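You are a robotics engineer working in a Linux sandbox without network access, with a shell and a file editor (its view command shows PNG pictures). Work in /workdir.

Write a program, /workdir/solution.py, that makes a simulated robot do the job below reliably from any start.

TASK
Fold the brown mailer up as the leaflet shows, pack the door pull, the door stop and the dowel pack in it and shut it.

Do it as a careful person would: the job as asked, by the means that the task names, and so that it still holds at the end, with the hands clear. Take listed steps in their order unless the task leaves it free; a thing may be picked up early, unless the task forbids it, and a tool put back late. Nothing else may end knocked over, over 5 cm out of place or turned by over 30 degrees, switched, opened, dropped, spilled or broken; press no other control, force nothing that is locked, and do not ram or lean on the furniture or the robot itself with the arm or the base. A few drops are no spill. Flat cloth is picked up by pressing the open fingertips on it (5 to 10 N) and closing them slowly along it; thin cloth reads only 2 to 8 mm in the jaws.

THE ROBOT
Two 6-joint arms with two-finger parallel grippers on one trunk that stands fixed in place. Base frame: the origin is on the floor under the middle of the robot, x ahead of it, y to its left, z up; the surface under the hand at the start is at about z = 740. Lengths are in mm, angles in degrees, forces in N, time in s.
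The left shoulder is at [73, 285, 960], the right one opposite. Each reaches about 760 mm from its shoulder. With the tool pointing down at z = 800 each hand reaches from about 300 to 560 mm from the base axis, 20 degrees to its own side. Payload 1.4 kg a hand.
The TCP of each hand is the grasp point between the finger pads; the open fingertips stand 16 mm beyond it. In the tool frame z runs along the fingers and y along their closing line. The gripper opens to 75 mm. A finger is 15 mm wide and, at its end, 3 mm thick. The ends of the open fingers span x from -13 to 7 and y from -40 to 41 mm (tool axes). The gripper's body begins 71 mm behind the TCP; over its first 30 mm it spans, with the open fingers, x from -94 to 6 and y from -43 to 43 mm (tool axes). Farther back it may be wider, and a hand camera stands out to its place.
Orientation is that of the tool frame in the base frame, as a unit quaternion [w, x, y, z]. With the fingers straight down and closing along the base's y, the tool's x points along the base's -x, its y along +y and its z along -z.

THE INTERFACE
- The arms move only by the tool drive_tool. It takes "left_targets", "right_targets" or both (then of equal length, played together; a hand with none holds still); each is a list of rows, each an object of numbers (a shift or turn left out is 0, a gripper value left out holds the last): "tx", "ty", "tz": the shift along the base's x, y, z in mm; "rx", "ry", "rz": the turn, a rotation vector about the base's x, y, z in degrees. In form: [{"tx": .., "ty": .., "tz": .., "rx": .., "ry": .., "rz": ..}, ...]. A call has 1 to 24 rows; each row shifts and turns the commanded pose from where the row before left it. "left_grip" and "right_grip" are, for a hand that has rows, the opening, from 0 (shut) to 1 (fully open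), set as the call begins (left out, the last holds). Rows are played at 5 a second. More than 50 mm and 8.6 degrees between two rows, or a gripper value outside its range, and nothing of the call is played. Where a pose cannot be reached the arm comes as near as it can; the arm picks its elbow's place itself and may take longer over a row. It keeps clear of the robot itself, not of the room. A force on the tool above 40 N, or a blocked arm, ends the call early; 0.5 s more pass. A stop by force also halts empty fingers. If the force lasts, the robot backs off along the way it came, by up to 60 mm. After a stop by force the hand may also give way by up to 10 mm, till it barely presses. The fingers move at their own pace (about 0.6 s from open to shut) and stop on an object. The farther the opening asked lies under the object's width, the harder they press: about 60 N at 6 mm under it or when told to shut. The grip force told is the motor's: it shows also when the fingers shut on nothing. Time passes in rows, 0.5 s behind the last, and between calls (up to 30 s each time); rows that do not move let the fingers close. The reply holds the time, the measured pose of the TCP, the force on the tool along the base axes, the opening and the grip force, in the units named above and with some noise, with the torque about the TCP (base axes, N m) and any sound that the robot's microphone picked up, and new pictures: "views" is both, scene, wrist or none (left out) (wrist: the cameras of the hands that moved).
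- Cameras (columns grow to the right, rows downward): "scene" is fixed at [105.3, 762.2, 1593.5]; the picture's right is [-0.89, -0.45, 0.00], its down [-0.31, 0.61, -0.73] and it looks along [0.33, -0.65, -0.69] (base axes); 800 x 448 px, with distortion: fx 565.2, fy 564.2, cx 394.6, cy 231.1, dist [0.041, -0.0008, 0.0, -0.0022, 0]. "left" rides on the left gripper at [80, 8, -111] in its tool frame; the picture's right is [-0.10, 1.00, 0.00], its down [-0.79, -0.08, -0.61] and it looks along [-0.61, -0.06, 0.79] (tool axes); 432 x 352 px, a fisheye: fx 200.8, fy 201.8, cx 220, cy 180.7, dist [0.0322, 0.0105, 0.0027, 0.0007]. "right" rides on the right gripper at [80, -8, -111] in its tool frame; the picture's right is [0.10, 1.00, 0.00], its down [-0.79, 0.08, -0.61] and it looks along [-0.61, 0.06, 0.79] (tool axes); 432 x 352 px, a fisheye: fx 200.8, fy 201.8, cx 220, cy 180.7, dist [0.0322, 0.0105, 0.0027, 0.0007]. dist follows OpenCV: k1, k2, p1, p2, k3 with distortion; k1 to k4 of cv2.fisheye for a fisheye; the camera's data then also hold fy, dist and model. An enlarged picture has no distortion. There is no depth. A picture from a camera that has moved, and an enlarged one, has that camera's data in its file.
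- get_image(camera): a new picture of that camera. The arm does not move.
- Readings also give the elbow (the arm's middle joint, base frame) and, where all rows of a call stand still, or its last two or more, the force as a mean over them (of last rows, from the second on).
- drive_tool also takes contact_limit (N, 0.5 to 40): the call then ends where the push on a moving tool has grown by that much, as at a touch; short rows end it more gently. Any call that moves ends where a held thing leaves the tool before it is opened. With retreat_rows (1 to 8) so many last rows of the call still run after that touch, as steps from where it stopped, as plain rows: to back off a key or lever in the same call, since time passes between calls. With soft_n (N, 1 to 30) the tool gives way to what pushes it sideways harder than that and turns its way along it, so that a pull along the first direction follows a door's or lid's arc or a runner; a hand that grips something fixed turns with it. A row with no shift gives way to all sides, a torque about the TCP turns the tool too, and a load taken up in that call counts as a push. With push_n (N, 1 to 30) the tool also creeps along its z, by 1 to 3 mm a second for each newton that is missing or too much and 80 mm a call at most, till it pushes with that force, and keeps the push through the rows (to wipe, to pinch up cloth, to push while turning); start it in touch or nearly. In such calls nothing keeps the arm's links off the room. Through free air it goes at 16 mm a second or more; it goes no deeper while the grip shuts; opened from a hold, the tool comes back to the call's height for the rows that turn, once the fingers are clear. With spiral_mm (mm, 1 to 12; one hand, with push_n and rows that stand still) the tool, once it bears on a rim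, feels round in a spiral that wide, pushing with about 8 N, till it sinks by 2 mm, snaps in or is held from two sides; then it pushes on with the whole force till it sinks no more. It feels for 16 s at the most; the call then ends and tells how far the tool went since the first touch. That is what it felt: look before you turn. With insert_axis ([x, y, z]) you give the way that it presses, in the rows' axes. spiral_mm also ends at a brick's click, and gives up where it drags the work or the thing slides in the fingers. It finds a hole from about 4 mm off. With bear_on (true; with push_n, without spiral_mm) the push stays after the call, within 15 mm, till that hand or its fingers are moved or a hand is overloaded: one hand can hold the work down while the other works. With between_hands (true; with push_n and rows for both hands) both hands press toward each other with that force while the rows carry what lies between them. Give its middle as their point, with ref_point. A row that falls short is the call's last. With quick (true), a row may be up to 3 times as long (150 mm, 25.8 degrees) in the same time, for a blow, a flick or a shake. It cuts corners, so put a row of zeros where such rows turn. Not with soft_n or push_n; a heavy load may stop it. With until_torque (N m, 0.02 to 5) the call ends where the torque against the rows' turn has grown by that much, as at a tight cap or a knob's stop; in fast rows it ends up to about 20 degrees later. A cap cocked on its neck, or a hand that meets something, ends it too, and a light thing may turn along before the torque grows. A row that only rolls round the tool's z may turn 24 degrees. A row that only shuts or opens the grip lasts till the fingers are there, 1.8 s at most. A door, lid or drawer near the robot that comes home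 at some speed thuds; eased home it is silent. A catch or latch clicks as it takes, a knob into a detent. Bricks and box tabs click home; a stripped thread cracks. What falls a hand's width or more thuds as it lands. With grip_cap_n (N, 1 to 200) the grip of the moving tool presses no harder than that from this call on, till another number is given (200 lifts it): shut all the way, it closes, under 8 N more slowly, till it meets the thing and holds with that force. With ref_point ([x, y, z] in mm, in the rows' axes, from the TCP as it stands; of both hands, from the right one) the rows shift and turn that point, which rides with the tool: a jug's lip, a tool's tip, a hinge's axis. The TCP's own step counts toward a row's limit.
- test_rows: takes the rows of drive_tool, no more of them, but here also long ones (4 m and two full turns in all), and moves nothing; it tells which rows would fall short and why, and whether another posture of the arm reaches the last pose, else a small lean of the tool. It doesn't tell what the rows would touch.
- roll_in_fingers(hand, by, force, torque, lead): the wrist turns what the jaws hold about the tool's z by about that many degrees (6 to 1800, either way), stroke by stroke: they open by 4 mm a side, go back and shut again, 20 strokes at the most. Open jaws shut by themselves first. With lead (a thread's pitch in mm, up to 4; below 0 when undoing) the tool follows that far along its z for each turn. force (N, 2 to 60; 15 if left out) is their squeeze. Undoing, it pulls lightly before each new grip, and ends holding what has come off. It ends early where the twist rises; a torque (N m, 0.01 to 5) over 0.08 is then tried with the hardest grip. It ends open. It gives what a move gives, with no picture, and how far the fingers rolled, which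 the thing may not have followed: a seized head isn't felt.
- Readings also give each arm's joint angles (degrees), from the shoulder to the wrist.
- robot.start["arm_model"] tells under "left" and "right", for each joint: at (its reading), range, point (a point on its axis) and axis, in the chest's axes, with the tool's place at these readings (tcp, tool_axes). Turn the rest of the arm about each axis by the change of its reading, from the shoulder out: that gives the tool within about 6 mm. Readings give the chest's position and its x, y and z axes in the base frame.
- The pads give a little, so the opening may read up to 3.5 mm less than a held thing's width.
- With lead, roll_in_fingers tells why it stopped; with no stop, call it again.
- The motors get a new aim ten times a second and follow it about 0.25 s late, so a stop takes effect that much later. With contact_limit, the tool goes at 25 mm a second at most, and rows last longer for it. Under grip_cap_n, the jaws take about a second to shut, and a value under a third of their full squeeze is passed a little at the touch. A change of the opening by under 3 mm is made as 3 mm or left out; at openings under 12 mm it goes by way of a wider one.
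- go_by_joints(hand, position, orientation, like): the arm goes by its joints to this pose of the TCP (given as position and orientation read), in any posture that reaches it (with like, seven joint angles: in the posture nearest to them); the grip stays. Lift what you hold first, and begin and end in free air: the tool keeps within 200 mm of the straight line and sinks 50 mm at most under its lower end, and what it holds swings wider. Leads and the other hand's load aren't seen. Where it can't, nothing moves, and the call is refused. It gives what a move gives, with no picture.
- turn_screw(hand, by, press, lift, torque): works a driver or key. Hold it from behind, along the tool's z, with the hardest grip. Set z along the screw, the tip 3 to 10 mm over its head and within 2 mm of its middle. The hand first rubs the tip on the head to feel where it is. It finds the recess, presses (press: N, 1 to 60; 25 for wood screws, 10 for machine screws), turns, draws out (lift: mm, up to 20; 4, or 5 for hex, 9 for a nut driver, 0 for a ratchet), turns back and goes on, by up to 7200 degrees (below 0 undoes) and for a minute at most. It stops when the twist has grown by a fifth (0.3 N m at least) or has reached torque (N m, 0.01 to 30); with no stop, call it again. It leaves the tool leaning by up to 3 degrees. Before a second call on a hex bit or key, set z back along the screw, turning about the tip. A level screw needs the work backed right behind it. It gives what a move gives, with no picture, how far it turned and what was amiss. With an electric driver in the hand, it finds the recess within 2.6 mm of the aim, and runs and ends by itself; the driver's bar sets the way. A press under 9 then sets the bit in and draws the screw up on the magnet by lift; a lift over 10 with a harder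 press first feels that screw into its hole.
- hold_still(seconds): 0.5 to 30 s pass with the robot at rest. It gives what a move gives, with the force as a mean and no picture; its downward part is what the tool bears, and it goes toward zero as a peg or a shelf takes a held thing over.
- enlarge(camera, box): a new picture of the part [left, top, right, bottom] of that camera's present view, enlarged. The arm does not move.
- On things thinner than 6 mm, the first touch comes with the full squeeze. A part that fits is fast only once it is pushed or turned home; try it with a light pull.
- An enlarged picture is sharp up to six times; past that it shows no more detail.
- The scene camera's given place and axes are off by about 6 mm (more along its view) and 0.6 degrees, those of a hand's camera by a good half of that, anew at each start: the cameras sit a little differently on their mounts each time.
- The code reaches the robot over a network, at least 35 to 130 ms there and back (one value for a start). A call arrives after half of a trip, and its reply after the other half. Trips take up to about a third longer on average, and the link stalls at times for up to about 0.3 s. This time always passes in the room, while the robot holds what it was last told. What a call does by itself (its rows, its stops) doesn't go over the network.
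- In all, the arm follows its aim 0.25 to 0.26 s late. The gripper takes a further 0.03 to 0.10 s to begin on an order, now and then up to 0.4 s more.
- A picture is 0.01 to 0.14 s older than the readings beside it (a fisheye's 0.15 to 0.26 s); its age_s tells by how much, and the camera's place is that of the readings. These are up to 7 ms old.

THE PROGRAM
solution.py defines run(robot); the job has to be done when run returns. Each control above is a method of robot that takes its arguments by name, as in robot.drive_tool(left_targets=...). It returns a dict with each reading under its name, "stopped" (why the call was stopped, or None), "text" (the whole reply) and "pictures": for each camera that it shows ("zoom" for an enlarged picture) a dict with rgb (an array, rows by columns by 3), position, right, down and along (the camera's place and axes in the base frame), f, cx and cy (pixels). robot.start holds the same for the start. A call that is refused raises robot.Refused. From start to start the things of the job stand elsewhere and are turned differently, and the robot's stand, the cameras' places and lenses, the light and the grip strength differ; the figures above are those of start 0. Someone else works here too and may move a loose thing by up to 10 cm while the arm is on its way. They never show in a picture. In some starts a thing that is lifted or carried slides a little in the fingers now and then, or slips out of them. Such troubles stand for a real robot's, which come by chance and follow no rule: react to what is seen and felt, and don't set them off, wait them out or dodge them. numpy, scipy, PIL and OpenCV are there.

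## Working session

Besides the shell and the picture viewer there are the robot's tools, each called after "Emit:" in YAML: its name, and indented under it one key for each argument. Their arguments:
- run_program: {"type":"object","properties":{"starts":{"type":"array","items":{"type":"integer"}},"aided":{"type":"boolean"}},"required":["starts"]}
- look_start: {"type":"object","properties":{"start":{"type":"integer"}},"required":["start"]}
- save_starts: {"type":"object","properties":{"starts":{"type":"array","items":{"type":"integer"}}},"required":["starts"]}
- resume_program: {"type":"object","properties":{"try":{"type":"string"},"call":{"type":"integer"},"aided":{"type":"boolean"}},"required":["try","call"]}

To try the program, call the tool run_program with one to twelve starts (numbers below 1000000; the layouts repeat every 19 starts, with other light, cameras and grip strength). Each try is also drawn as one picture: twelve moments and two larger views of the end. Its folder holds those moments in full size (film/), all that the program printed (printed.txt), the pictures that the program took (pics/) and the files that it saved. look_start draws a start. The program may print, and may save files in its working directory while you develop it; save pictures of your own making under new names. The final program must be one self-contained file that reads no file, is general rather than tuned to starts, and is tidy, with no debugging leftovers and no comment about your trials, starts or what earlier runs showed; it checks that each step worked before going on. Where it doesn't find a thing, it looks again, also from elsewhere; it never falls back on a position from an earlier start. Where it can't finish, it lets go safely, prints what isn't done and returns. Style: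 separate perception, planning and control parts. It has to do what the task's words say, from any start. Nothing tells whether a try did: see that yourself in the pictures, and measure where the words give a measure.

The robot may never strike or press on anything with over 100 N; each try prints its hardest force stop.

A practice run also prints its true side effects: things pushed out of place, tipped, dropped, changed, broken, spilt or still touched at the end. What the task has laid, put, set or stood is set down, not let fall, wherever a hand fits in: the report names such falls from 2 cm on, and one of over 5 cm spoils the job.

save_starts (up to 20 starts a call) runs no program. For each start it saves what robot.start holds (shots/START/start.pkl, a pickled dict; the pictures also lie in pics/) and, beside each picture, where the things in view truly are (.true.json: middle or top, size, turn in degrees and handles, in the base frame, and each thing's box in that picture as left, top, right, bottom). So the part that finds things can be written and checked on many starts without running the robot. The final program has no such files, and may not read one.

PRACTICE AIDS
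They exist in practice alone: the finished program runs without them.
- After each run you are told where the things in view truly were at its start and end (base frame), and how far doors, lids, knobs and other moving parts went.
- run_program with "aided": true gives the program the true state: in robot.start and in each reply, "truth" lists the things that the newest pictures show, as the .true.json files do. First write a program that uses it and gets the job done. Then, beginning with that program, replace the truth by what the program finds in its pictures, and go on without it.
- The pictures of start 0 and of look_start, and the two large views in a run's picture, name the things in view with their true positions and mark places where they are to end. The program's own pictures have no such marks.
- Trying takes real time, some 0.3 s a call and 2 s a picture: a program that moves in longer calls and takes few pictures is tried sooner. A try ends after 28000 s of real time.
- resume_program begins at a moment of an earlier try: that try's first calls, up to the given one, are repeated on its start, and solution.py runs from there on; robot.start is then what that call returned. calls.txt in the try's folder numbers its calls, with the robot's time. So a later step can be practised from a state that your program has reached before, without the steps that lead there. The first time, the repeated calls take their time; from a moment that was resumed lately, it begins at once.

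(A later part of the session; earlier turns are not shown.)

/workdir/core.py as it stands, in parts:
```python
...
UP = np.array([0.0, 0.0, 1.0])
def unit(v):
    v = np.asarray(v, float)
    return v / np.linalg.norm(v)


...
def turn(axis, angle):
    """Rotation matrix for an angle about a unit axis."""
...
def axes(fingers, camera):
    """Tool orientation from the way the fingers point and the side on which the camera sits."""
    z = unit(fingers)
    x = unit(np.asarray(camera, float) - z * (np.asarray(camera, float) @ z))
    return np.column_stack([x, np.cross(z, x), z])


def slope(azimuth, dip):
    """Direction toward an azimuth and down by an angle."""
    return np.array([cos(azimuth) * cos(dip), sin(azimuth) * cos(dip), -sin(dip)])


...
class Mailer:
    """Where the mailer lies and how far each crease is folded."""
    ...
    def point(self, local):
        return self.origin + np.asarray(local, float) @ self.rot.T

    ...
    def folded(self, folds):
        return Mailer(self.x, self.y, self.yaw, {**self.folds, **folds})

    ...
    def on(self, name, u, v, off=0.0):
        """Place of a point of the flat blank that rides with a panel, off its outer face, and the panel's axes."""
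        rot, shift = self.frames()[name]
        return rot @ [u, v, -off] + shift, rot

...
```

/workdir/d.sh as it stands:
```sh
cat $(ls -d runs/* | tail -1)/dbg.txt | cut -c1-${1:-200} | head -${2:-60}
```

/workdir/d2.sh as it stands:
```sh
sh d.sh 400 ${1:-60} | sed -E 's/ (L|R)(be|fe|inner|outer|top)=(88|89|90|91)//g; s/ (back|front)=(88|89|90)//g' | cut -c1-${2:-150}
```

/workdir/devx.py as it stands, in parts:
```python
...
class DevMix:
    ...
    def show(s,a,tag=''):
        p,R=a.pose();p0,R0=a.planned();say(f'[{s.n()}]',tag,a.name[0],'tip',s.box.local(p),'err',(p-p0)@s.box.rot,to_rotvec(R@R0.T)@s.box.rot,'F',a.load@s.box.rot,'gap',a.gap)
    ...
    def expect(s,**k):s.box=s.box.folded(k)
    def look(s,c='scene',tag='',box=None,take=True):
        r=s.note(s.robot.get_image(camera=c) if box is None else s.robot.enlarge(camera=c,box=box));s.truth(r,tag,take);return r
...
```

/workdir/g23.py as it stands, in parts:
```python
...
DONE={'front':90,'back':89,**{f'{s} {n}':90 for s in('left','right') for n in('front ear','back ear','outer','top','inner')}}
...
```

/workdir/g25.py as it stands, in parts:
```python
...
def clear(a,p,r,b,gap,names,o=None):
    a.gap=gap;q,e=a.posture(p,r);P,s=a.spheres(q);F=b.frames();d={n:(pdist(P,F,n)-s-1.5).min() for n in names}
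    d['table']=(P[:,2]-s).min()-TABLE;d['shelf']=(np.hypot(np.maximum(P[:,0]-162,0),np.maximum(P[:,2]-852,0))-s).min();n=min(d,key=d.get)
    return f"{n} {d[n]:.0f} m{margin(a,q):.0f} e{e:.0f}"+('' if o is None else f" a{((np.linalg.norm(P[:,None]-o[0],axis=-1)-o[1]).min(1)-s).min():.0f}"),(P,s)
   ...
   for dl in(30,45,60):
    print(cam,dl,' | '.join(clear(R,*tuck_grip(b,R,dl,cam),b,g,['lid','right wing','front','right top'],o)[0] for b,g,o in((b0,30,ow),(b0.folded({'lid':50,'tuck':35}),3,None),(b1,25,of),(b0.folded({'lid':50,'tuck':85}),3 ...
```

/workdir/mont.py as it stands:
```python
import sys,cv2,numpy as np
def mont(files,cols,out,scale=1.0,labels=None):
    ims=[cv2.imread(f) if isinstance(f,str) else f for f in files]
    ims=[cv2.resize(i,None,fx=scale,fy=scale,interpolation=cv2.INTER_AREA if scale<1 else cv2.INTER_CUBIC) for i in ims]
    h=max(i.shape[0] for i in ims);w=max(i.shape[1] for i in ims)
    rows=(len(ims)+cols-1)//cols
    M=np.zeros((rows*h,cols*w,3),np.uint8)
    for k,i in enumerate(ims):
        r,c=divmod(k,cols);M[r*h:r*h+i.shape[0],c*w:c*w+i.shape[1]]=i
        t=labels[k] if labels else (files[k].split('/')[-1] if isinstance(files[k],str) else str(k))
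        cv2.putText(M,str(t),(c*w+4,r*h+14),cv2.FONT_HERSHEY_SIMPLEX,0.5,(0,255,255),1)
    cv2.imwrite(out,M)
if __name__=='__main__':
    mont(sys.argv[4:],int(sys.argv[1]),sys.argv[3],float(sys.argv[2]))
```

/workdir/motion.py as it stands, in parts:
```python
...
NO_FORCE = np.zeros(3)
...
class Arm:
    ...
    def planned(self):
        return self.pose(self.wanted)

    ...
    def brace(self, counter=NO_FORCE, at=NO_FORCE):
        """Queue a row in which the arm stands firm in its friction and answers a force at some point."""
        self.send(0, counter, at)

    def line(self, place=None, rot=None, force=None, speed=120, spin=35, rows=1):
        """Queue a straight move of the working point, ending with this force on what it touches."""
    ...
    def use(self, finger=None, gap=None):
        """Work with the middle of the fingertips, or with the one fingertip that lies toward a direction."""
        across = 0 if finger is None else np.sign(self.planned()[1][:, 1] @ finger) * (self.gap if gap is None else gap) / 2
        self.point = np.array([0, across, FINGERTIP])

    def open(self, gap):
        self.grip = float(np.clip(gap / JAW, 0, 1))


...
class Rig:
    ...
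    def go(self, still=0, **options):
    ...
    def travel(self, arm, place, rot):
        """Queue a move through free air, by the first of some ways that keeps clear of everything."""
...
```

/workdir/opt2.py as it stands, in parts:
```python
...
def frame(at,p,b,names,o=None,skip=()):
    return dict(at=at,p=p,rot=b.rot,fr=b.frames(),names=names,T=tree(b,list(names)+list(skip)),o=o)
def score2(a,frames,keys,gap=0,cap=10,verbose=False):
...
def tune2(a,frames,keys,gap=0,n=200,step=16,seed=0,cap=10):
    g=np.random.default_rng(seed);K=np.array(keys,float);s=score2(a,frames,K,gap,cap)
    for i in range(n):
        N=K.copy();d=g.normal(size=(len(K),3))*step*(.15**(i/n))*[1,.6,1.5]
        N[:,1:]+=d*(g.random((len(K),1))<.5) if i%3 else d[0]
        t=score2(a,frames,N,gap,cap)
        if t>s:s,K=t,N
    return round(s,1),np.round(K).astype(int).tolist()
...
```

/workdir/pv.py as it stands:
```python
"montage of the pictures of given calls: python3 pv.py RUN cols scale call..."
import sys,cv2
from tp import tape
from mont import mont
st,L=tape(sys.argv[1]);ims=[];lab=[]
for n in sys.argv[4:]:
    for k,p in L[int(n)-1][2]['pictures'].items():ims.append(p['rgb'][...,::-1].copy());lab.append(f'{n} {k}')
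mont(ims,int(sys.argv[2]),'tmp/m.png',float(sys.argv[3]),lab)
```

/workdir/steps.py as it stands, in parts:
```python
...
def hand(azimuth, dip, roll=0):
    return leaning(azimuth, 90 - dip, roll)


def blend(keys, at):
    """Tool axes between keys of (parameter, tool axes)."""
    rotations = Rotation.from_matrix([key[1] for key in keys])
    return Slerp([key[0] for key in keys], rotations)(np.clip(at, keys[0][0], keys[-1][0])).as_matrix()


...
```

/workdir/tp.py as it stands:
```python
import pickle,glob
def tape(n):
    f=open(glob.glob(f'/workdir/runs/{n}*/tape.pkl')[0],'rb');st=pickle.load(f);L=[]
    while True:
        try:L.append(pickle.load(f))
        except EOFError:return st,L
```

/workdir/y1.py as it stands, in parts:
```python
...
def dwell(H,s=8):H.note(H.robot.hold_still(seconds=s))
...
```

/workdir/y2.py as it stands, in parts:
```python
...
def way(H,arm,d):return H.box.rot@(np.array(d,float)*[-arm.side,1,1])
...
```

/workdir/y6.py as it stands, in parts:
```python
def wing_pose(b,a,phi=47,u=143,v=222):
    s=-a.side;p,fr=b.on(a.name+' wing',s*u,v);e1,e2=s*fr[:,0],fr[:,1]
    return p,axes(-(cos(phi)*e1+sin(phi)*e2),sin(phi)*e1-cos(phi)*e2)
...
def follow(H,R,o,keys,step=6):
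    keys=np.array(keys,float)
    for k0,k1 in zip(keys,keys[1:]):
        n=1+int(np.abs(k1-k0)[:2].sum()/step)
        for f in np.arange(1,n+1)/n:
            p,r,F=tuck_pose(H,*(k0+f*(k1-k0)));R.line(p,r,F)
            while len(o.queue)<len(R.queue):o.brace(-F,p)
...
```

```bash
cd /workdir; head -12 g23.py; cat > g28.py <<'E'
from g25 import *
def stop_pose(b,lean,pitch,cam,u=0):
    R=turn(V,-lean)@turn(U,-pitch)@axes(-UP,-cam*V)
    return b.point((u,65.5+7,50)),b.rot@R
for x,y,yaw in((470,0,-90),(430,0,-90),(400,30,-80),(400,60,-70),(430,30,-70)):
    b=Mailer(x,y,yaw,{**DONE,'left wing':89,'right wing':89,'lid':54,'tuck':0})
    for lean in(0,20,35):
        print(x,y,yaw,lean,' | '.join(clear(L,*stop_pose(b,lean,pt,1),b,75,['lid','tuck'])[0] for pt in(-10,0,15)))
E
python3 g28.py
```

```text
from opt2 import *
R,L=ARM['right'],ARM['left']
DONE={'front':90,'back':89,**{f'{s} {n}':90 for s in('left','right') for n in('front ear','back ear','outer','top','inner')}}
def wing_pose(b,a,phi,u=143,v=222,cam=-1):
    s=-a.side;p,fr=b.on(a.name+' wing',s*u,v);e1,e2=s*fr[:,0],fr[:,1]
    return p,axes(-(cos(phi)*e1+sin(phi)*e2),cam*(-sin(phi)*e1+cos(phi)*e2))
if __name__=='__main__':
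 for x in(410,440,470):
  for phi in(35,45,55):
    out=[];q={}
    for w,l in((0,0),(45,0),(96,0),(96,25),(96,38)):
        b=Mailer(x,0,-90,{**DONE,'lid':l,'left wing':w,'right wing':w});S={}
470 0 -90 0 tuck -19 m12 e24 | tuck -24 m12 e49 | tuck -25 m9 e86
470 0 -90 20 tuck -20 m29 e0 | tuck -15 m12 e22 | tuck -14 m12 e62
470 0 -90 35 tuck -24 m52 e0 | lid -13 m12 e6 | tuck -16 m12 e48
430 0 -90 0 tuck -17 m11 e3 | tuck -11 m8 e27 | lid -12 m4 e63
430 0 -90 20 tuck -20 m45 e0 | lid -1 m17 e0 | lid -12 m8 e38
430 0 -90 35 tuck -24 m61 e0 | lid -7 m40 e0 | lid -5 m11 e24
400 30 -80 0 tuck -14 m32 e0 | lid -0 m14 e0 | lid -4 m0 e26
400 30 -80 20 tuck -20 m58 e0 | lid -1 m43 e0 | lid 2 m10 e0
400 30 -80 35 tuck -24 m59 e0 | lid -7 m58 e0 | lid 1 m29 e0
400 60 -70 0 tuck -14 m37 e0 | lid -0 m24 e0 | lid 2 m0 e7
400 60 -70 20 tuck -20 m61 e0 | lid -1 m51 e0 | lid 2 m27 e0
400 60 -70 35 tuck -24 m48 e0 | lid -7 m60 e0 | lid 1 m43 e0
430 30 -70 0 tuck -14 m27 e0 | lid -1 m3 e2 | lid -6 m0 e31
430 30 -70 20 tuck -20 m58 e0 | lid -1 m44 e0 | lid 2 m13 e0
430 30 -70 35 tuck -24 m59 e0 | lid -7 m61 e0 | lid 1 m37 e0
```

```bash
cd /workdir; cat > g28.py <<'E'
from g25 import *
def stop_pose(b,lean,pitch,u=0,back=7,z=50):
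    R=turn(V,-lean)@turn(U,-pitch)@axes(-UP,-V)
    return b.point((u,65.5+back,z)),b.rot@R
if __name__=='__main__':
  for x,y,yaw in((490,0,-90),(470,30,-85),(470,30,-75),(440,30,-80)):
    b=Mailer(x,y,yaw,{**DONE,'left wing':89,'right wing':89,'lid':54,'tuck':0})
    for lean in(30,45,55):
        print(x,y,yaw,lean,' | '.join(clear(L,*stop_pose(b,lean,pt,0,bk),b,65,['lid','tuck'])[0] for pt,bk in((0,7),(0,25),(-10,30))))
E
python3 g28.py
```

```text
490 0 -90 30 tuck -24 m12 e23 | tuck -23 m12 e34 | lid -22 m12 e10
490 0 -90 45 lid -27 m12 e10 | lid -27 m12 e20 | lid -27 m32 e0
490 0 -90 55 lid -12 m12 e3 | lid -14 m12 e13 | lid -14 m41 e0
470 30 -85 30 lid -2 m25 e0 | lid 2 m12 e8 | lid -13 m46 e0
470 30 -85 45 lid -19 m46 e0 | lid -8 m34 e0 | lid -27 m51 e0
470 30 -85 55 lid -12 m37 e0 | lid -13 m36 e0 | lid -14 m42 e0
470 30 -75 30 lid -2 m43 e0 | lid 9 m37 e0 | lid -13 m57 e0
470 30 -75 45 lid -19 m49 e0 | lid -8 m49 e0 | lid -27 m56 e0
470 30 -75 55 lid -12 m41 e0 | lid -13 m40 e0 | lid -14 m48 e0
440 30 -80 30 lid -2 m45 e0 | lid 9 m40 e0 | lid -13 m59 e0
440 30 -80 45 lid -19 m48 e0 | lid -8 m48 e0 | lid -27 m54 e0
440 30 -80 55 lid -12 m39 e0 | lid -13 m38 e0 | lid -14 m45 e0
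```

```bash
cd /workdir; cat > g29.py <<'E'
from g28 import *
for x,y in((400,30),(420,50),(400,60)):
    b=Mailer(x,y,-90,{**DONE,'left wing':89,'right wing':89,'lid':50,'tuck':0})
    for lean in(15,25):print(x,y,lean,' | '.join(clear(L,*stop_pose(b,lean,pt,0,bk,57),b,62,['lid','tuck'])[0] for pt,bk in((3,7),(3,35),(6,7),(6,35))))
b0=Mailer(390,40,-90,{**DONE,'left wing':89,'right wing':89})
o=clear(L,*stop_pose(b0,22,4,0,7,57),b0,62,['lid'])[1]
FF=[]
for l,a,r in((45,0,48),(70,10,48),(78,45,48),(70,70,48),(60,88,45),(55,100,45),(54,115,43),(67,115,43)):
    b=b0.folded({'lid':l,'tuck':a});p,fr=b.on('tuck',0,261.4+r,4);F=frame(l+a,p,b,['tuck','front','lid','right wing'],o);F['n']=fr[:,2];FF.append(F)
for k in([(45,140,65,-57),(110,124,55,-59),(180,110,41,-66)],[(45,140,65,0),(110,124,55,0),(180,110,41,0)]):
    s,K=tune2(R,[FF],k,n=200,cap=14);print(s,K);score2(R,[FF],K,verbose=True)
b0=Mailer(470,0,-90,{**DONE,'left wing':89,'right wing':89,'lid':38})
o=clear(L,*wing_pose(b0,L,47),b0,3,['lid'])[1]
FF=[]
for l in(30,42,65,88):
    b=b0.folded({'lid':l});p,fr=b.on('lid',10,137+100,4);F=frame(l,p,b,['lid','tuck','right wing'],o if l<50 else None);F['n']=fr[:,2];FF.append(F)
for k in([(30,140,65,-57),(90,124,65,-30)],[(30,150,60,0),(90,124,65,0)]):
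    s,K=tune2(R,[FF],k,n=120,cap=14);print(s,K);score2(R,[FF],K,verbose=True)
E
time python3 g29.py
```

```text
400 30 15 lid 1 m21 e0 | lid 25 m7 e5 | lid 1 m12 e0 | lid 21 m6 e13
400 30 25 lid -1 m32 e0 | lid 25 m21 e0 | lid -0 m25 e0 | lid 26 m8 e3
420 50 15 lid 1 m14 e0 | lid 19 m8 e13 | lid -1 m4 e4 | lid 17 m7 e21
420 50 25 lid -1 m26 e0 | lid 23 m10 e3 | lid -0 m18 e0 | lid 22 m9 e11
400 60 15 lid 1 m24 e0 | lid 28 m11 e0 | lid 1 m17 e0 | lid 25 m4 e6
400 60 25 lid -1 m33 e0 | lid 25 m24 e0 | lid -0 m26 e0 | lid 28 m13 e0
14.6 [[45, 175, 68, -37], [110, 140, 48, -63], [180, 120, 40, -63]]
   45 [ 50.9  22.2  84.1  55.3  77.9 -69.1] slack 9 tuck 39 miss 0.0 marg 33
   80 [ 60.4  11.3 119.8  17.   89.4 -56.7] slack 15 tuck 36 miss 0.0 marg 38
   123 [ 66.3  17.4 135.3 -14.4 103.8 -48.3] slack 21 tuck 36 miss 0.0 marg 23
   140 [ 65.9  18.5 133.6 -14.8 107.4 -45.5] slack 20 tuck 36 miss 0.0 marg 24
   148 [ 64.1  17.1 130.8 -11.3 108.  -45.4] slack 19 tuck 36 miss 0.0 marg 27
   155 [ 63.1  17.4 129.1 -10.6 109.  -44.9] slack 18 tuck 36 miss 0.0 marg 29
   169 [ 62.7  19.5 127.6 -11.8 111.9 -42.6] slack 14 tuck 36 miss 0.0 marg 30
   182 [ 64.4  24.6 129.  -18.1 115.6 -39.3] slack 9 front 22 miss 0.0 marg 29
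12.6 [[45, 148, 61, 18], [110, 148, 57, -53], [180, 118, 39, -63]]
   45 [47.7 18.5 90.8 42.1 85.   9. ] slack 8 arm 16 miss 0.0 marg 46
   80 [ 58.   14.1 113.8  20.9  90.6 -20.2] slack 17 tuck 36 miss 0.0 marg 44
   123 [ 63.4  17.6 128.2  -1.3  97.2 -46.4] slack 21 tuck 36 miss 0.0 marg 30
   140 [ 64.1  18.4 128.9  -5.6 103.3 -43.3] slack 19 tuck 36 miss 0.0 marg 29
   148 [ 62.9  17.3 126.8  -4.1 105.3 -43.2] slack 18 tuck 36 miss 0.0 marg 31
   155 [ 62.4  17.6 126.   -5.  107.4 -42.6] slack 17 tuck 36 miss 0.0 marg 32
   169 [ 62.8  19.8 126.1  -9.6 112.4 -40.6] slack 14 tuck 36 miss 0.0 marg 32
   182 [ 65.1  25.3 128.6 -18.5 117.9 -37.6] slack 9 front 22 miss 0.0 marg 29
5.6 [[30, 178, 61, 54], [90, 192, 63, 55]]
   30 [25.7 60.9 29.3 75.3 64.6 -5. ] slack 1 tuck 22 miss 0.0 marg 13
   42 [26.7 54.3 44.3 68.  64.5 -6.9] slack 6 tuck 22 miss 0.0 marg 20
   65 [ 28.3  49.9  58.9  59.8  64.4 -10.7] slack 15 tuck 22 miss 0.0 marg 28
   88 [ 29.4  51.7  64.2  55.2  64.3 -15.2] slack 20 lid 36 miss 0.0 marg 33
4.3 [[30, 163, 70, 63], [90, 154, 79, 62]]
   30 [27.5 61.2 27.3 77.2 75.9 19.3] slack 0 tuck 22 miss 0.0 marg 11
   42 [28.9 53.3 44.5 68.6 77.8 21.9] slack 5 tuck 22 miss 0.0 marg 19
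   65 [31.2 48.2 60.1 59.8 81.1 26.8] slack 13 tuck 22 miss 0.0 marg 28
   88 [32.7 49.5 66.2 54.7 84.1 30.9] slack 21 tuck 22 miss 0.0 marg 33
real	0m12.107s
user	0m11.948s
sys	0m0.071s
```

```bash
cd /workdir; cat > y7.py <<'E'
LIDH=[(30,hand(175,62,54)),(90,hand(180,66,50))]
def wings(H):
    L,R=H.arms
    def st(tag):
        for a in H.arms:H.show(a,tag)
        H.look('right',take=False)
    for a in H.arms:
        p,r=wing_pose(H.box,a);a.use();a.open(32);H.travel(a,p-55*r[:,2],r);H.go()
    for a in H.arms:a.line(*wing_pose(H.box,a),speed=60)
    H.go(still=1)
    for a in H.arms:a.open(0)
    H.go(still=5,grip_cap_n=20);st('gripped')
    for part in([(w,0) for w in np.linspace(0,96,17)[1:]],[(96,l) for l in np.linspace(0,39,11)[1:]]):
        for w,l in part:
            H.box=H.box.folded({'left wing':w,'right wing':w,'lid':l})
            for a in H.arms:a.line(*wing_pose(H.box,a),speed=200,spin=45)
        H.go(still=2);st((w,l))
    b=H.box;H.box=b=Mailer(b.x+28,b.y+14,b.yaw,{**b.folds,'left wing':90,'right wing':90,'lid':40})
    for a in H.arms:a.line(*wing_pose(H.box,a),rows=6)
    H.go(still=3);st('peak')
    def leave(a):
        a.open(22);H.go(still=3);p,r=a.planned();a.line(p-27*r[:,2]+5*UP,speed=80);a.line(p-30*r[:,2]+30*UP+way(H,a,(70,0,0)),turn(H.box.rot@U,-12)@r,speed=80);H.go()
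    on=lambda l,off:(b.folded({'lid':l}).on('lid',5,137+98,off)[0],b.rot@blend(LIDH,l))
    L.brace();leave(R);H.look('right',take=False)
    R.open(0);H.travel(R,*on(38,30));R.line(*on(38,2),speed=50);H.go(still=1);H.show(R,'behind');H.look('right',take=False)
    leave(L);H.look('left',take=False)
    for part in(np.linspace(38,62,5),np.linspace(62,88,6)):
        for l in part[1:]:R.line(*on(l,2),-1.5*UP,speed=60)
        H.go(still=1);H.show(R,l);H.look('right',take=False)
    R.line(force=-9*UP,rows=3);H.go(still=2);H.show(R,'down');H.look('right',take=False)
    d=np.array([400-b.x,40-b.y,0]);R.line(R.planned()[0]+d,force=-9*UP+4.5*unit(d),speed=60);R.line(force=-9*UP,rows=1);H.go(still=2);H.show(R,'dragged');H.look('right',take=False)
    H.box=b=Mailer(400,40,b.yaw,b.folds);R.line(force=NO_FORCE,rows=3);R.line(*on(55,25),speed=60);R.line(on(55,25)[0]+b.rot@[100,0,30]);H.go(still=2);H.expect(lid=58);H.look('right');H.look('scene')
TUCKH=[(45,hand(160,64,-37)),(110,hand(140,48,-63)),(180,hand(120,40,-63))]
def tuck_pose(H,lid,a,r,off,fn,ft):
    p,fr=H.box.folded({'lid':lid,'tuck':a}).on('tuck',0,261.4+r,off)
    return p,H.box.rot@blend(TUCKH,lid+a),fn*fr[:,2]+ft*fr[:,1]
def stop_pose(b,back,up=0):return b.point((0,72.5+back,57+up)),b.rot@turn(V,-24)@turn(U,-3)@axes(-UP,-V)
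def tuck(H):
    L,R=H.arms;b=H.box;l0=b.folds['lid']
    def st(tag):H.show(R,tag);H.show(L);H.look('right',take=False)
    L.use();L.open(62);H.travel(L,*stop_pose(b,22));H.go();H.box=b=Mailer(*b.point((0,-8,0))[:2],b.yaw,b.folds);L.line(*stop_pose(b,0),speed=40);H.go(still=1);H.show(L,'stop');H.look('left',take=False)
    R.use();R.open(0);p,r,f=tuck_pose(H,l0-6,0,48,20,0,0);H.travel(R,p,r);L.brace();H.go()
    K=[(l0-6,0,48,20,0,0),(l0-2,0,48,3,0,0),(72,12,48,3,1,-.3),(77,45,48,3,1.9,-.6),(70,70,47,3,2.6,-1),(60,88,45,3,3.2,-1.2),(55,100,45,3,3.6,-1.2),(54,115,44,3,4.2,-.5),(67,115,43,3,4.2,1.2)]
    for i,j in((0,2),(2,3),(3,4),(4,5),(5,6),(6,7),(7,8)):
        follow(H,R,L,K[i:j+1],5);H.go(still=1);st(K[j][:2])
    p,r=R.planned();R.line(p-10*r[:,2],force=NO_FORCE,rows=3);R.line(p-60*r[:,2],speed=80);L.brace();H.go(still=1);H.expect(lid=67,tuck=100);H.look('right')
    L.line(*stop_pose(b,15),speed=60);L.line(stop_pose(b,15,100)[0]+b.rot@[-100,0,0]);H.go();H.look('left');H.look('scene')
def shut(H):
    L,R=H.arms;b=H.box;l0=b.folds['lid']
    on=lambda l,off:(b.folded({'lid':l}).on('lid',0,137+100,off)[0],b.rot@blend(LIDH,l))
    H.travel(R,*on(l0,30));R.line(*on(l0,4),speed=60)
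    for l in np.linspace(l0,91,6)[1:]:R.line(*on(l,2),force=-3*UP,speed=40)
    H.go(still=2);H.show(R);H.look('right',take=False)
    R.line(force=-9*UP,rows=3);H.go(still=2);H.show(R);H.look('right',take=False)
    R.line(force=NO_FORCE,rows=3);R.line(*on(90,70),speed=60);H.go(still=3);H.look('right',take=False);dwell(H,10);H.look('right');H.look('scene')
E
sh b.sh y1.py y2.py y3.py y4.py y5.py y6.py y7.py 072_start13:278; python3 dry.py
```

```text
(no output)
```

Emit:
resume_program:
  try: "072_start13"
  call: 278
  aided: true

```text
start 13: the program crashed; ended at 683 s after 22 calls; force stops 0; side effects: none; picture: runs/075_start13/film.png
truly, at the start (base frame, mm): brown mailer middle [391.0, -43.0, 741.0], turned -131.0 degrees; door pull middle [493.0, 400.0, 748.0], turned -93.0 degrees; brown mailer inside top [394.0, -46.0, 743.0], turned -131.0 degrees; door stop middle [296.0, -409.0, 748.0], turned -58.0 degrees; dowel pack middle [652.0, -384.0, 748.0], turned -60.0 degrees; brown mailer front wall middle [315.0, 23.0, 741.0], turned to 0.0 degrees (shut 90.0, open 0.0); brown mailer right front ear middle [228.0, -78.0, 741.0], turned to -0.0 degrees (shut 90.0, open 0.0); brown mailer right wall top middle [268.0, -182.0, 741.0], turned to 0.0 degrees (shut 90.0, open 0.0); brown mailer right outer wall middle [295.0, -152.0, 741.0], turned to 0.0 degrees (shut 90.0, open 0.0); brown mailer right inner wall middle [242.0, -211.0, 741.0], turned to 0.0 degrees (shut 90.0, open 0.0); brown mailer left front ear middle [405.0, 123.0, 741.0], turned to -0.0 degrees (shut 90.0, open 0.0); brown mailer right back ear middle [377.0, -209.0, 741.0], turned to 0.0 degrees (shut 90.0, open 0.0); brown mailer left outer wall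 middle [486.0, 66.0, 741.0], turned to 0.0 degrees (shut 90.0, open 0.0); brown mailer back wall middle [466.0, -109.0, 741.0], turned to -0.0 degrees (shut 90.0, open 0.0); brown mailer right lid wing middle [458.0, -268.0, 741.0], turned to 0.0 degrees (shut 90.0, open 0.0); brown mailer left wall top middle [513.0, 96.0, 741.0], turned to 0.0 degrees (shut 90.0, open 0.0)
truly, at the end (base frame, mm): brown mailer middle [334.0, 85.0, 741.0], turned -143.0 degrees; door pull middle [493.0, 400.0, 748.0], turned -93.0 degrees; dowel pack middle [652.0, -384.0, 748.0], turned -60.0 degrees; brown mailer left lid wing middle [438.0, 135.0, 868.0], turned to 54.0 degrees (shut 90.0, open 0.0); brown mailer left wall top middle [418.0, 149.0, 814.0], turned to 90.4 degrees (shut 90.0, open 0.0); brown mailer left outer wall middle [421.0, 151.0, 778.0], turned to 89.6 degrees (shut 90.0, open 0.0); brown mailer left front ear middle [397.0, 177.0, 777.0], turned to 89.6 degrees (shut 90.0, open 0.0); brown mailer lid middle [361.0, 50.0, 874.0], turned to 16.2 degrees (shut 90.0, open 0.0); brown mailer tuck flap middle [344.0, 72.0, 965.0], turned to 0.0 degrees (shut 90.0, open 0.0); brown mailer front wall middle [296.0, 136.0, 778.0], turned to 90.0 degrees (shut 90.0, open 0.0); brown mailer right lid wing middle [258.0, -1.0, 868.0], turned to 56.0 degrees (shut 90.0, open 0.0); brown mailer back wall middle [373.0, 35.0, 778.0], turned to 90.9 degrees (shut 90.0, open 0.0); brown mailer right wall top middle [250.0, 22.0, 814.0], turned to 90.7 degrees (shut 90.0, open 0.0); brown mailer right back ear middle [271.0, -6.0, 776.0], turned to 89.6 degrees (shut 90.0, open 0.0); brown mailer right inner wall middle [253.0, 24.0, 778.0], turned to 88.7 degrees (shut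 90.0, open 0.0); brown mailer right outer wall middle [248.0, 20.0, 778.0], turned to 89.6 degrees (shut 90.0, open 0.0)
truly, parts that move: brown mailer front wall turns from 90 (shut) to 0 (open) degrees: 0 at the start, 0 to 90 on the way, 90 at the end; brown mailer right front ear turns from 90 (shut) to 0 (open) degrees: -0 at the start, -0 to 89.6 on the way, 89.6 at the end; brown mailer right wall top turns from 90 (shut) to 0 (open) degrees: 0 at the start, 0 to 90.8 on the way, 90.7 at the end; brown mailer right outer wall turns from 90 (shut) to 0 (open) degrees: 0 at the start, 0 to 89.6 on the way, 89.6 at the end; brown mailer right inner wall turns from 90 (shut) to 0 (open) degrees: 0 at the start, 0 to 88.8 on the way, 88.7 at the end; brown mailer left front ear turns from 90 (shut) to 0 (open) degrees: -0 at the start, -0 to 89.6 on the way, 89.6 at the end; brown mailer right back ear turns from 90 (shut) to 0 (open) degrees: 0 at the start, 0 to 89.6 on the way, 89.6 at the end; brown mailer left outer wall turns from 90 (shut) to 0 (open) degrees: 0 at the start, 0 to 89.6 on the way, 89.6 at the end
Traceback (most recent call last):
  File "solution.py", line 1245, in run
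    def run(robot): _run(Tape(robot))
                    ~~~~^^^^^^^^^^^^^
  File "solution.py", line 1164, in run
    H=part5(robot);H.look('right');wings(H);tuck(H);shut(H)
                                            ~~~~^^^
  File "solution.py", line 1206, in tuck
    L.use();L.open(62);H.travel(L,*stop_pose(b,22));H.go();H.box=b=Mailer(*b.point((0,-8,0))[:2],b.yaw,b.folds);L.line(*stop_pose(b,0),speed=40);H.go(still=1);H.show(L,'stop');H.look('left',take=False)
                       ~~~~~~~~^^^^^^^^^^^^^^^^^^^^
  File "solution.py", line 474, in travel
    raise Setback(f'the {arm.name} arm finds no free way')
<run_path>.Setback: the left arm finds no free way
```

```bash
cd /workdir; sh d2.sh 40; ls runs/075_start13/film
```

```text
--- live after call 278
[278]  TRUTH 442 -23 z742 yaw -91.5 tilt 0 back=91 Lwing=93 lid=38 Rwing=98
[279] peak l tip [-102.2  -25.7  106. ] err [-5.1 -1.3 -5.2] [-0.5  0.7  0.9] F [ 0.3 -0.3  2.9] gap 2.4
[279] peak r tip [ 95.6 -23.5 111.1] err [-1.5  1.  -0.1] [ 0.5  0.4 -0.1] F [ 1.6 -2.1  2.7] gap 2.5
[280]  TRUTH 470 -6 z742 yaw -91.5 tilt 0 back=91 Lwing=88 lid=39 Rwing=92
[283]  TRUTH 469 -7 z742 yaw -92.5 tilt 0 Lwing=88 lid=39 Rwing=88
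[285] behind r tip [  4.   10.  151.6] err [-1.   2.9 -2. ] [0.6 0.4 0.1] F [-1.9  5.3  1.3] gap 0.0
[286]  TRUTH 469 -8 z742 yaw -92.5 tilt 0 back=91 Lwing=88 lid=38 Rwing=88
[289]  TRUTH 415 10 z741 yaw -97.5 tilt 0 back=91 Lwing=43 lid=17 Rwing=57
[290] 62.0 r tip [  7.6 -16.8 119.9] err [ 2.6  3.3 -3.4] [ 0.7 -0.4  0.1] F [-0.7  4.5  2. ] gap 0.0
[291]  TRUTH 398 13 z741 yaw -102.5 tilt 0 back=91 Lwing=40 lid=18 Rwing=57
[292] 88.0 r tip [  6.  -23.   83.5] err [1.  9.9 2.4] [ 2.   0.3 -0.5] F [0.2 1.6 4.3] gap 0.0
[293]  TRUTH 384 19 z741 yaw -107.5 tilt 0 back=91 Lwing=39 lid=17 Rwing=56
[294] down r tip [  8.6 -25.6  72.2] err [ 3.6  7.3 -8.9] [ 1.5 -1.  -0.1] F [0.6 1.6 9.7] gap 0.0
[295]  TRUTH 381 21 z741 yaw -108.5 tilt 0 back=91 Lwing=39 lid=17 Rwing=56
[296] dragged r tip [ -29.3 -105.    72.4] err [11.2 -2.2 -8.8] [-0.6 -2.9 -0.2] F [0.8 2.4 7.8] gap 0.0
[297]  TRUTH 333 85 z742 yaw -140.5 tilt 0 back=91 Lwing=62 lid=10 Rwing=56
[299]  TRUTH 334 84 z741 yaw -143.5 tilt 0 back=91 Lwing=54 lid=16 Rwing=56
[300]  TRUTH 334 84 z741 yaw -143.5 tilt 0 back=91 Lwing=54 lid=16 Rwing=56
   TRAVEL left lack 14.0 ends 5.0 -11.4
00_643s.png
01_643s.png
02_678s.png
03_678s.png
04_678s.png
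05_678s.png
06_683s.png
07_683s.png
08_683s.png
09_683s.png
10_683s.png
11_683s.png
```

```bash
cd /workdir; python3 pv.py 075 2 1.5 283 286 289 291; python3 - <<'E'
from tp import tape
st,L=tape('075')
for i in range(283,290):
    n,k,r=L[i]
    if n=='drive_tool':print(i+1,list(k),r['t'],r['left_position'],r['left_wrist_force'],r['left_finger_gap'],r['right_position'],r['right_wrist_force'])
E
```

```text
284 ['right_targets', 'right_grip'] 664.3 [432.9, 95.0, 850.0] [-1.7, 0.7, -0.3] 2.4 [502.3, -23.9, 936.6] [-4.6, -2.3, -2.1]
285 ['right_targets', 'right_grip'] 666.5 [433.0, 94.6, 850.2] [-0.7, 0.4, -0.9] 2.4 [475.4, -16.7, 908.0] [5.4, 1.6, 1.3]
287 ['left_targets', 'left_grip'] 668.2 [433.1, 94.7, 850.3] [-0.4, -0.2, -1.0] 22.4 [475.5, -16.0, 907.7] [4.1, 1.7, 0.7]
288 ['left_targets'] 670.2 [415.1, 161.6, 902.2] [-0.3, 1.1, -1.9] 22.4 [475.3, -15.9, 907.7] [3.4, 2.0, -0.3]
290 ['right_targets'] 671.9 [410.5, 162.3, 893.6] [0.0, -0.7, -1.9] 22.4 [449.8, -17.9, 876.8] [4.5, 0.4, 2.0]
```

View /workdir/tmp/m.png

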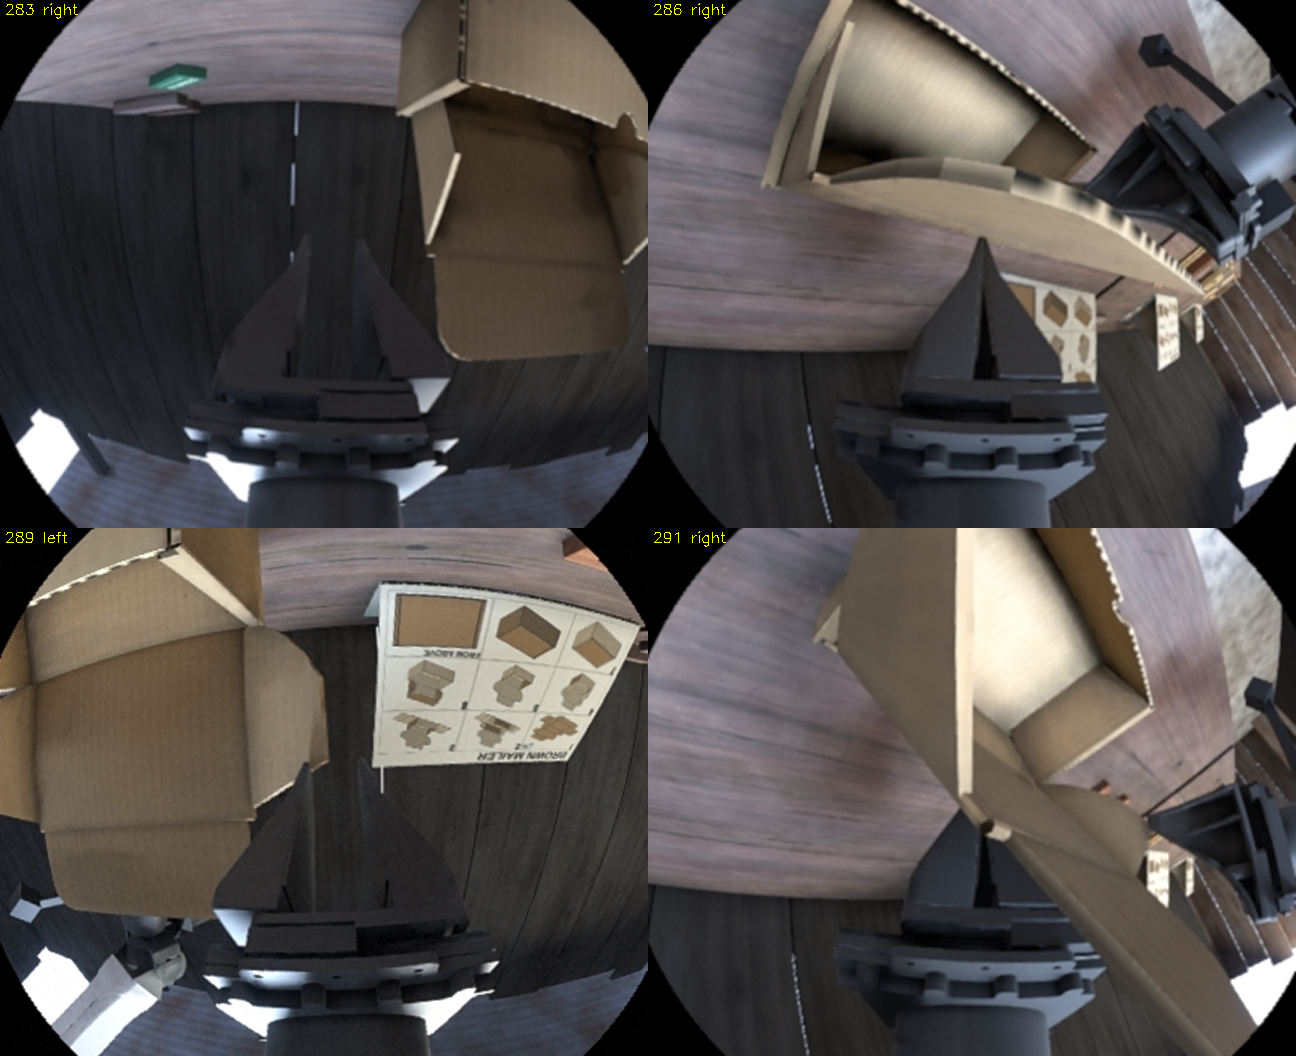

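```bash
cd /workdir; cat > g30.py <<'E'
from g25 import *
def put_pose(b,a,u,v,z,tilt,lean,skew):
    s=a.side;R=turn(U,lean)@turn(UP,s*skew)@axes(slope(90-90*s,90-tilt),-s*U)
    return b.point((s*u,v,z)),b.rot@R
if __name__=='__main__':
  for x,y,yaw in((440,0,-90),(400,0,-90),(400,-60,-90),(400,-30,-80),(400,-30,-70),(400,-30,-60),(420,0,-55)):
    b=Mailer(x,y,yaw,{**DONE,'lid':2});print(x,y,yaw)
    for tilt in(20,32):
      for lean,skew in((0,0),(8,0),(8,10)):
        print('  ',tilt,lean,skew,' | '.join(clear(L,*put_pose(b,L,0,v,6,tilt,lean,skew),b,g,['lid','tuck','left wing','right wing','left top','right top','front','back'])[0] for v,g in((-22,22),(22,22),(12,54),(-12,54))))
E
python3 g30.py
```

```text
440 0 -90
   20 0 0 front 4 m55 e0 | tuck -30 m46 e0 | tuck -20 m48 e0 | tuck 5 m53 e0
   20 8 0 front -5 m63 e0 | tuck -3 m60 e0 | table 1 m61 e0 | front -6 m65 e0
   20 8 10 front -6 m61 e0 | tuck 2 m64 e0 | table 1 m65 e0 | front -7 m64 e0
   32 0 0 front -0 m62 e0 | lid -31 m60 e0 | lid -20 m61 e0 | front 2 m62 e0
   32 8 0 front -11 m53 e0 | tuck -4 m63 e0 | table -0 m62 e0 | front -10 m55 e0
   32 8 10 front -11 m49 e0 | table 2 m60 e0 | table -0 m58 e0 | front -13 m51 e0
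400 0 -90
   20 0 0 front 4 m61 e0 | tuck -29 m54 e0 | tuck -19 m56 e0 | table 5 m60 e0
   20 8 0 front -5 m53 e0 | tuck -1 m64 e0 | table 1 m61 e0 | front -6 m55 e0
   20 8 10 front -6 m51 e0 | tuck 3 m62 e0 | table 1 m60 e0 | front -7 m54 e0
   32 0 0 front -0 m51 e0 | lid -29 m62 e0 | lid -19 m60 e0 | front 2 m54 e0
   32 8 0 front -11 m43 e0 | tuck -3 m54 e0 | table 0 m51 e0 | front -10 m45 e0
   32 8 10 front -11 m39 e0 | table 2 m50 e0 | table -0 m47 e0 | front -13 m42 e0
400 -60 -90
   20 0 0 front 4 m56 e0 | tuck -26 m48 e0 | tuck -16 m50 e0 | table 5 m54 e0
   20 8 0 front -5 m66 e0 | tuck 1 m60 e0 | table 1 m61 e0 | front -6 m65 e0
   20 8 10 front -6 m65 e0 | table 3 m63 e0 | table 1 m65 e0 | front -7 m68 e0
   32 0 0 front -0 m62 e0 | lid -27 m64 e0 | tuck -16 m64 e0 | front 2 m65 e0
   32 8 0 front -11 m54 e0 | tuck 0 m65 e0 | table 0 m63 e0 | front -10 m57 e0
   32 8 10 front -11 m51 e0 | table 2 m61 e0 | table -0 m59 e0 | front -13 m53 e0
400 -30 -80
   20 0 0 front 4 m62 e0 | tuck -23 m56 e0 | tuck -12 m57 e0 | table 5 m60 e0
   20 8 0 front -5 m61 e0 | table 3 m65 e0 | table 1 m66 e0 | front -6 m63 e0
   20 8 10 front -6 m59 e0 | table 3 m68 e0 | table 1 m66 e0 | front -7 m61 e0
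   32 0 0 front -0 m53 e0 | tuck -23 m63 e0 | tuck -12 m61 e0 | front 2 m55 e0
   32 8 0 front -11 m47 e0 | table 2 m56 e0 | table 0 m54 e0 | front -10 m49 e0
   32 8 10 front -11 m45 e0 | table 2 m53 e0 | table -0 m51 e0 | front -13 m46 e0
400 -30 -70
   20 0 0 front 4 m64 e0 | tuck -17 m59 e0 | tuck -6 m60 e0 | table 5 m63 e0
   20 8 0 front -5 m62 e0 | table 3 m66 e0 | table 1 m67 e0 | front -6 m64 e0
   20 8 10 front -6 m62 e0 | table 3 m68 e0 | table 1 m66 e0 | front -7 m63 e0
   32 0 0 front -0 m51 e0 | tuck -17 m59 e0 | tuck -6 m57 e0 | front 2 m53 e0
   32 8 0 front -11 m47 e0 | table 2 m53 e0 | table 0 m52 e0 | front -10 m48 e0
   32 8 10 front -11 m46 e0 | table 2 m51 e0 | table -0 m50 e0 | front -13 m47 e0
400 -30 -60
   20 0 0 front 4 m65 e0 | tuck -11 m62 e0 | tuck -0 m62 e0 | table 5 m64 e0
   20 8 0 front -5 m65 e0 | table 3 m67 e0 | table 1 m67 e0 | front -6 m66 e0
   20 8 10 front -6 m65 e0 | table 3 m68 e0 | table 1 m67 e0 | front -7 m65 e0
   32 0 0 front -0 m51 e0 | tuck -11 m55 e0 | lid -0 m54 e0 | front 2 m52 e0
   32 8 0 front -11 m48 e0 | table 2 m52 e0 | table 0 m51 e0 | front -10 m49 e0
   32 8 10 front -11 m48 e0 | table 2 m51 e0 | table -0 m50 e0 | front -13 m48 e0
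420 0 -55
   20 0 0 front 4 m65 e0 | tuck -10 m63 e0 | lid 0 m64 e0 | table 5 m65 e0
   20 8 0 front -5 m63 e0 | table 3 m67 e0 | table 1 m66 e0 | front -6 m64 e0
   20 8 10 front -6 m63 e0 | table 3 m66 e0 | table 1 m65 e0 | front -7 m64 e0
   32 0 0 front -0 m49 e0 | tuck -10 m53 e0 | lid -0 m52 e0 | front 2 m50 e0
   32 8 0 front -11 m47 e0 | table 2 m50 e0 | table 0 m49 e0 | front -10 m47 e0
   32 8 10 front -11 m46 e0 | table 2 m49 e0 | table -0 m48 e0 | front -13 m47 e0
```

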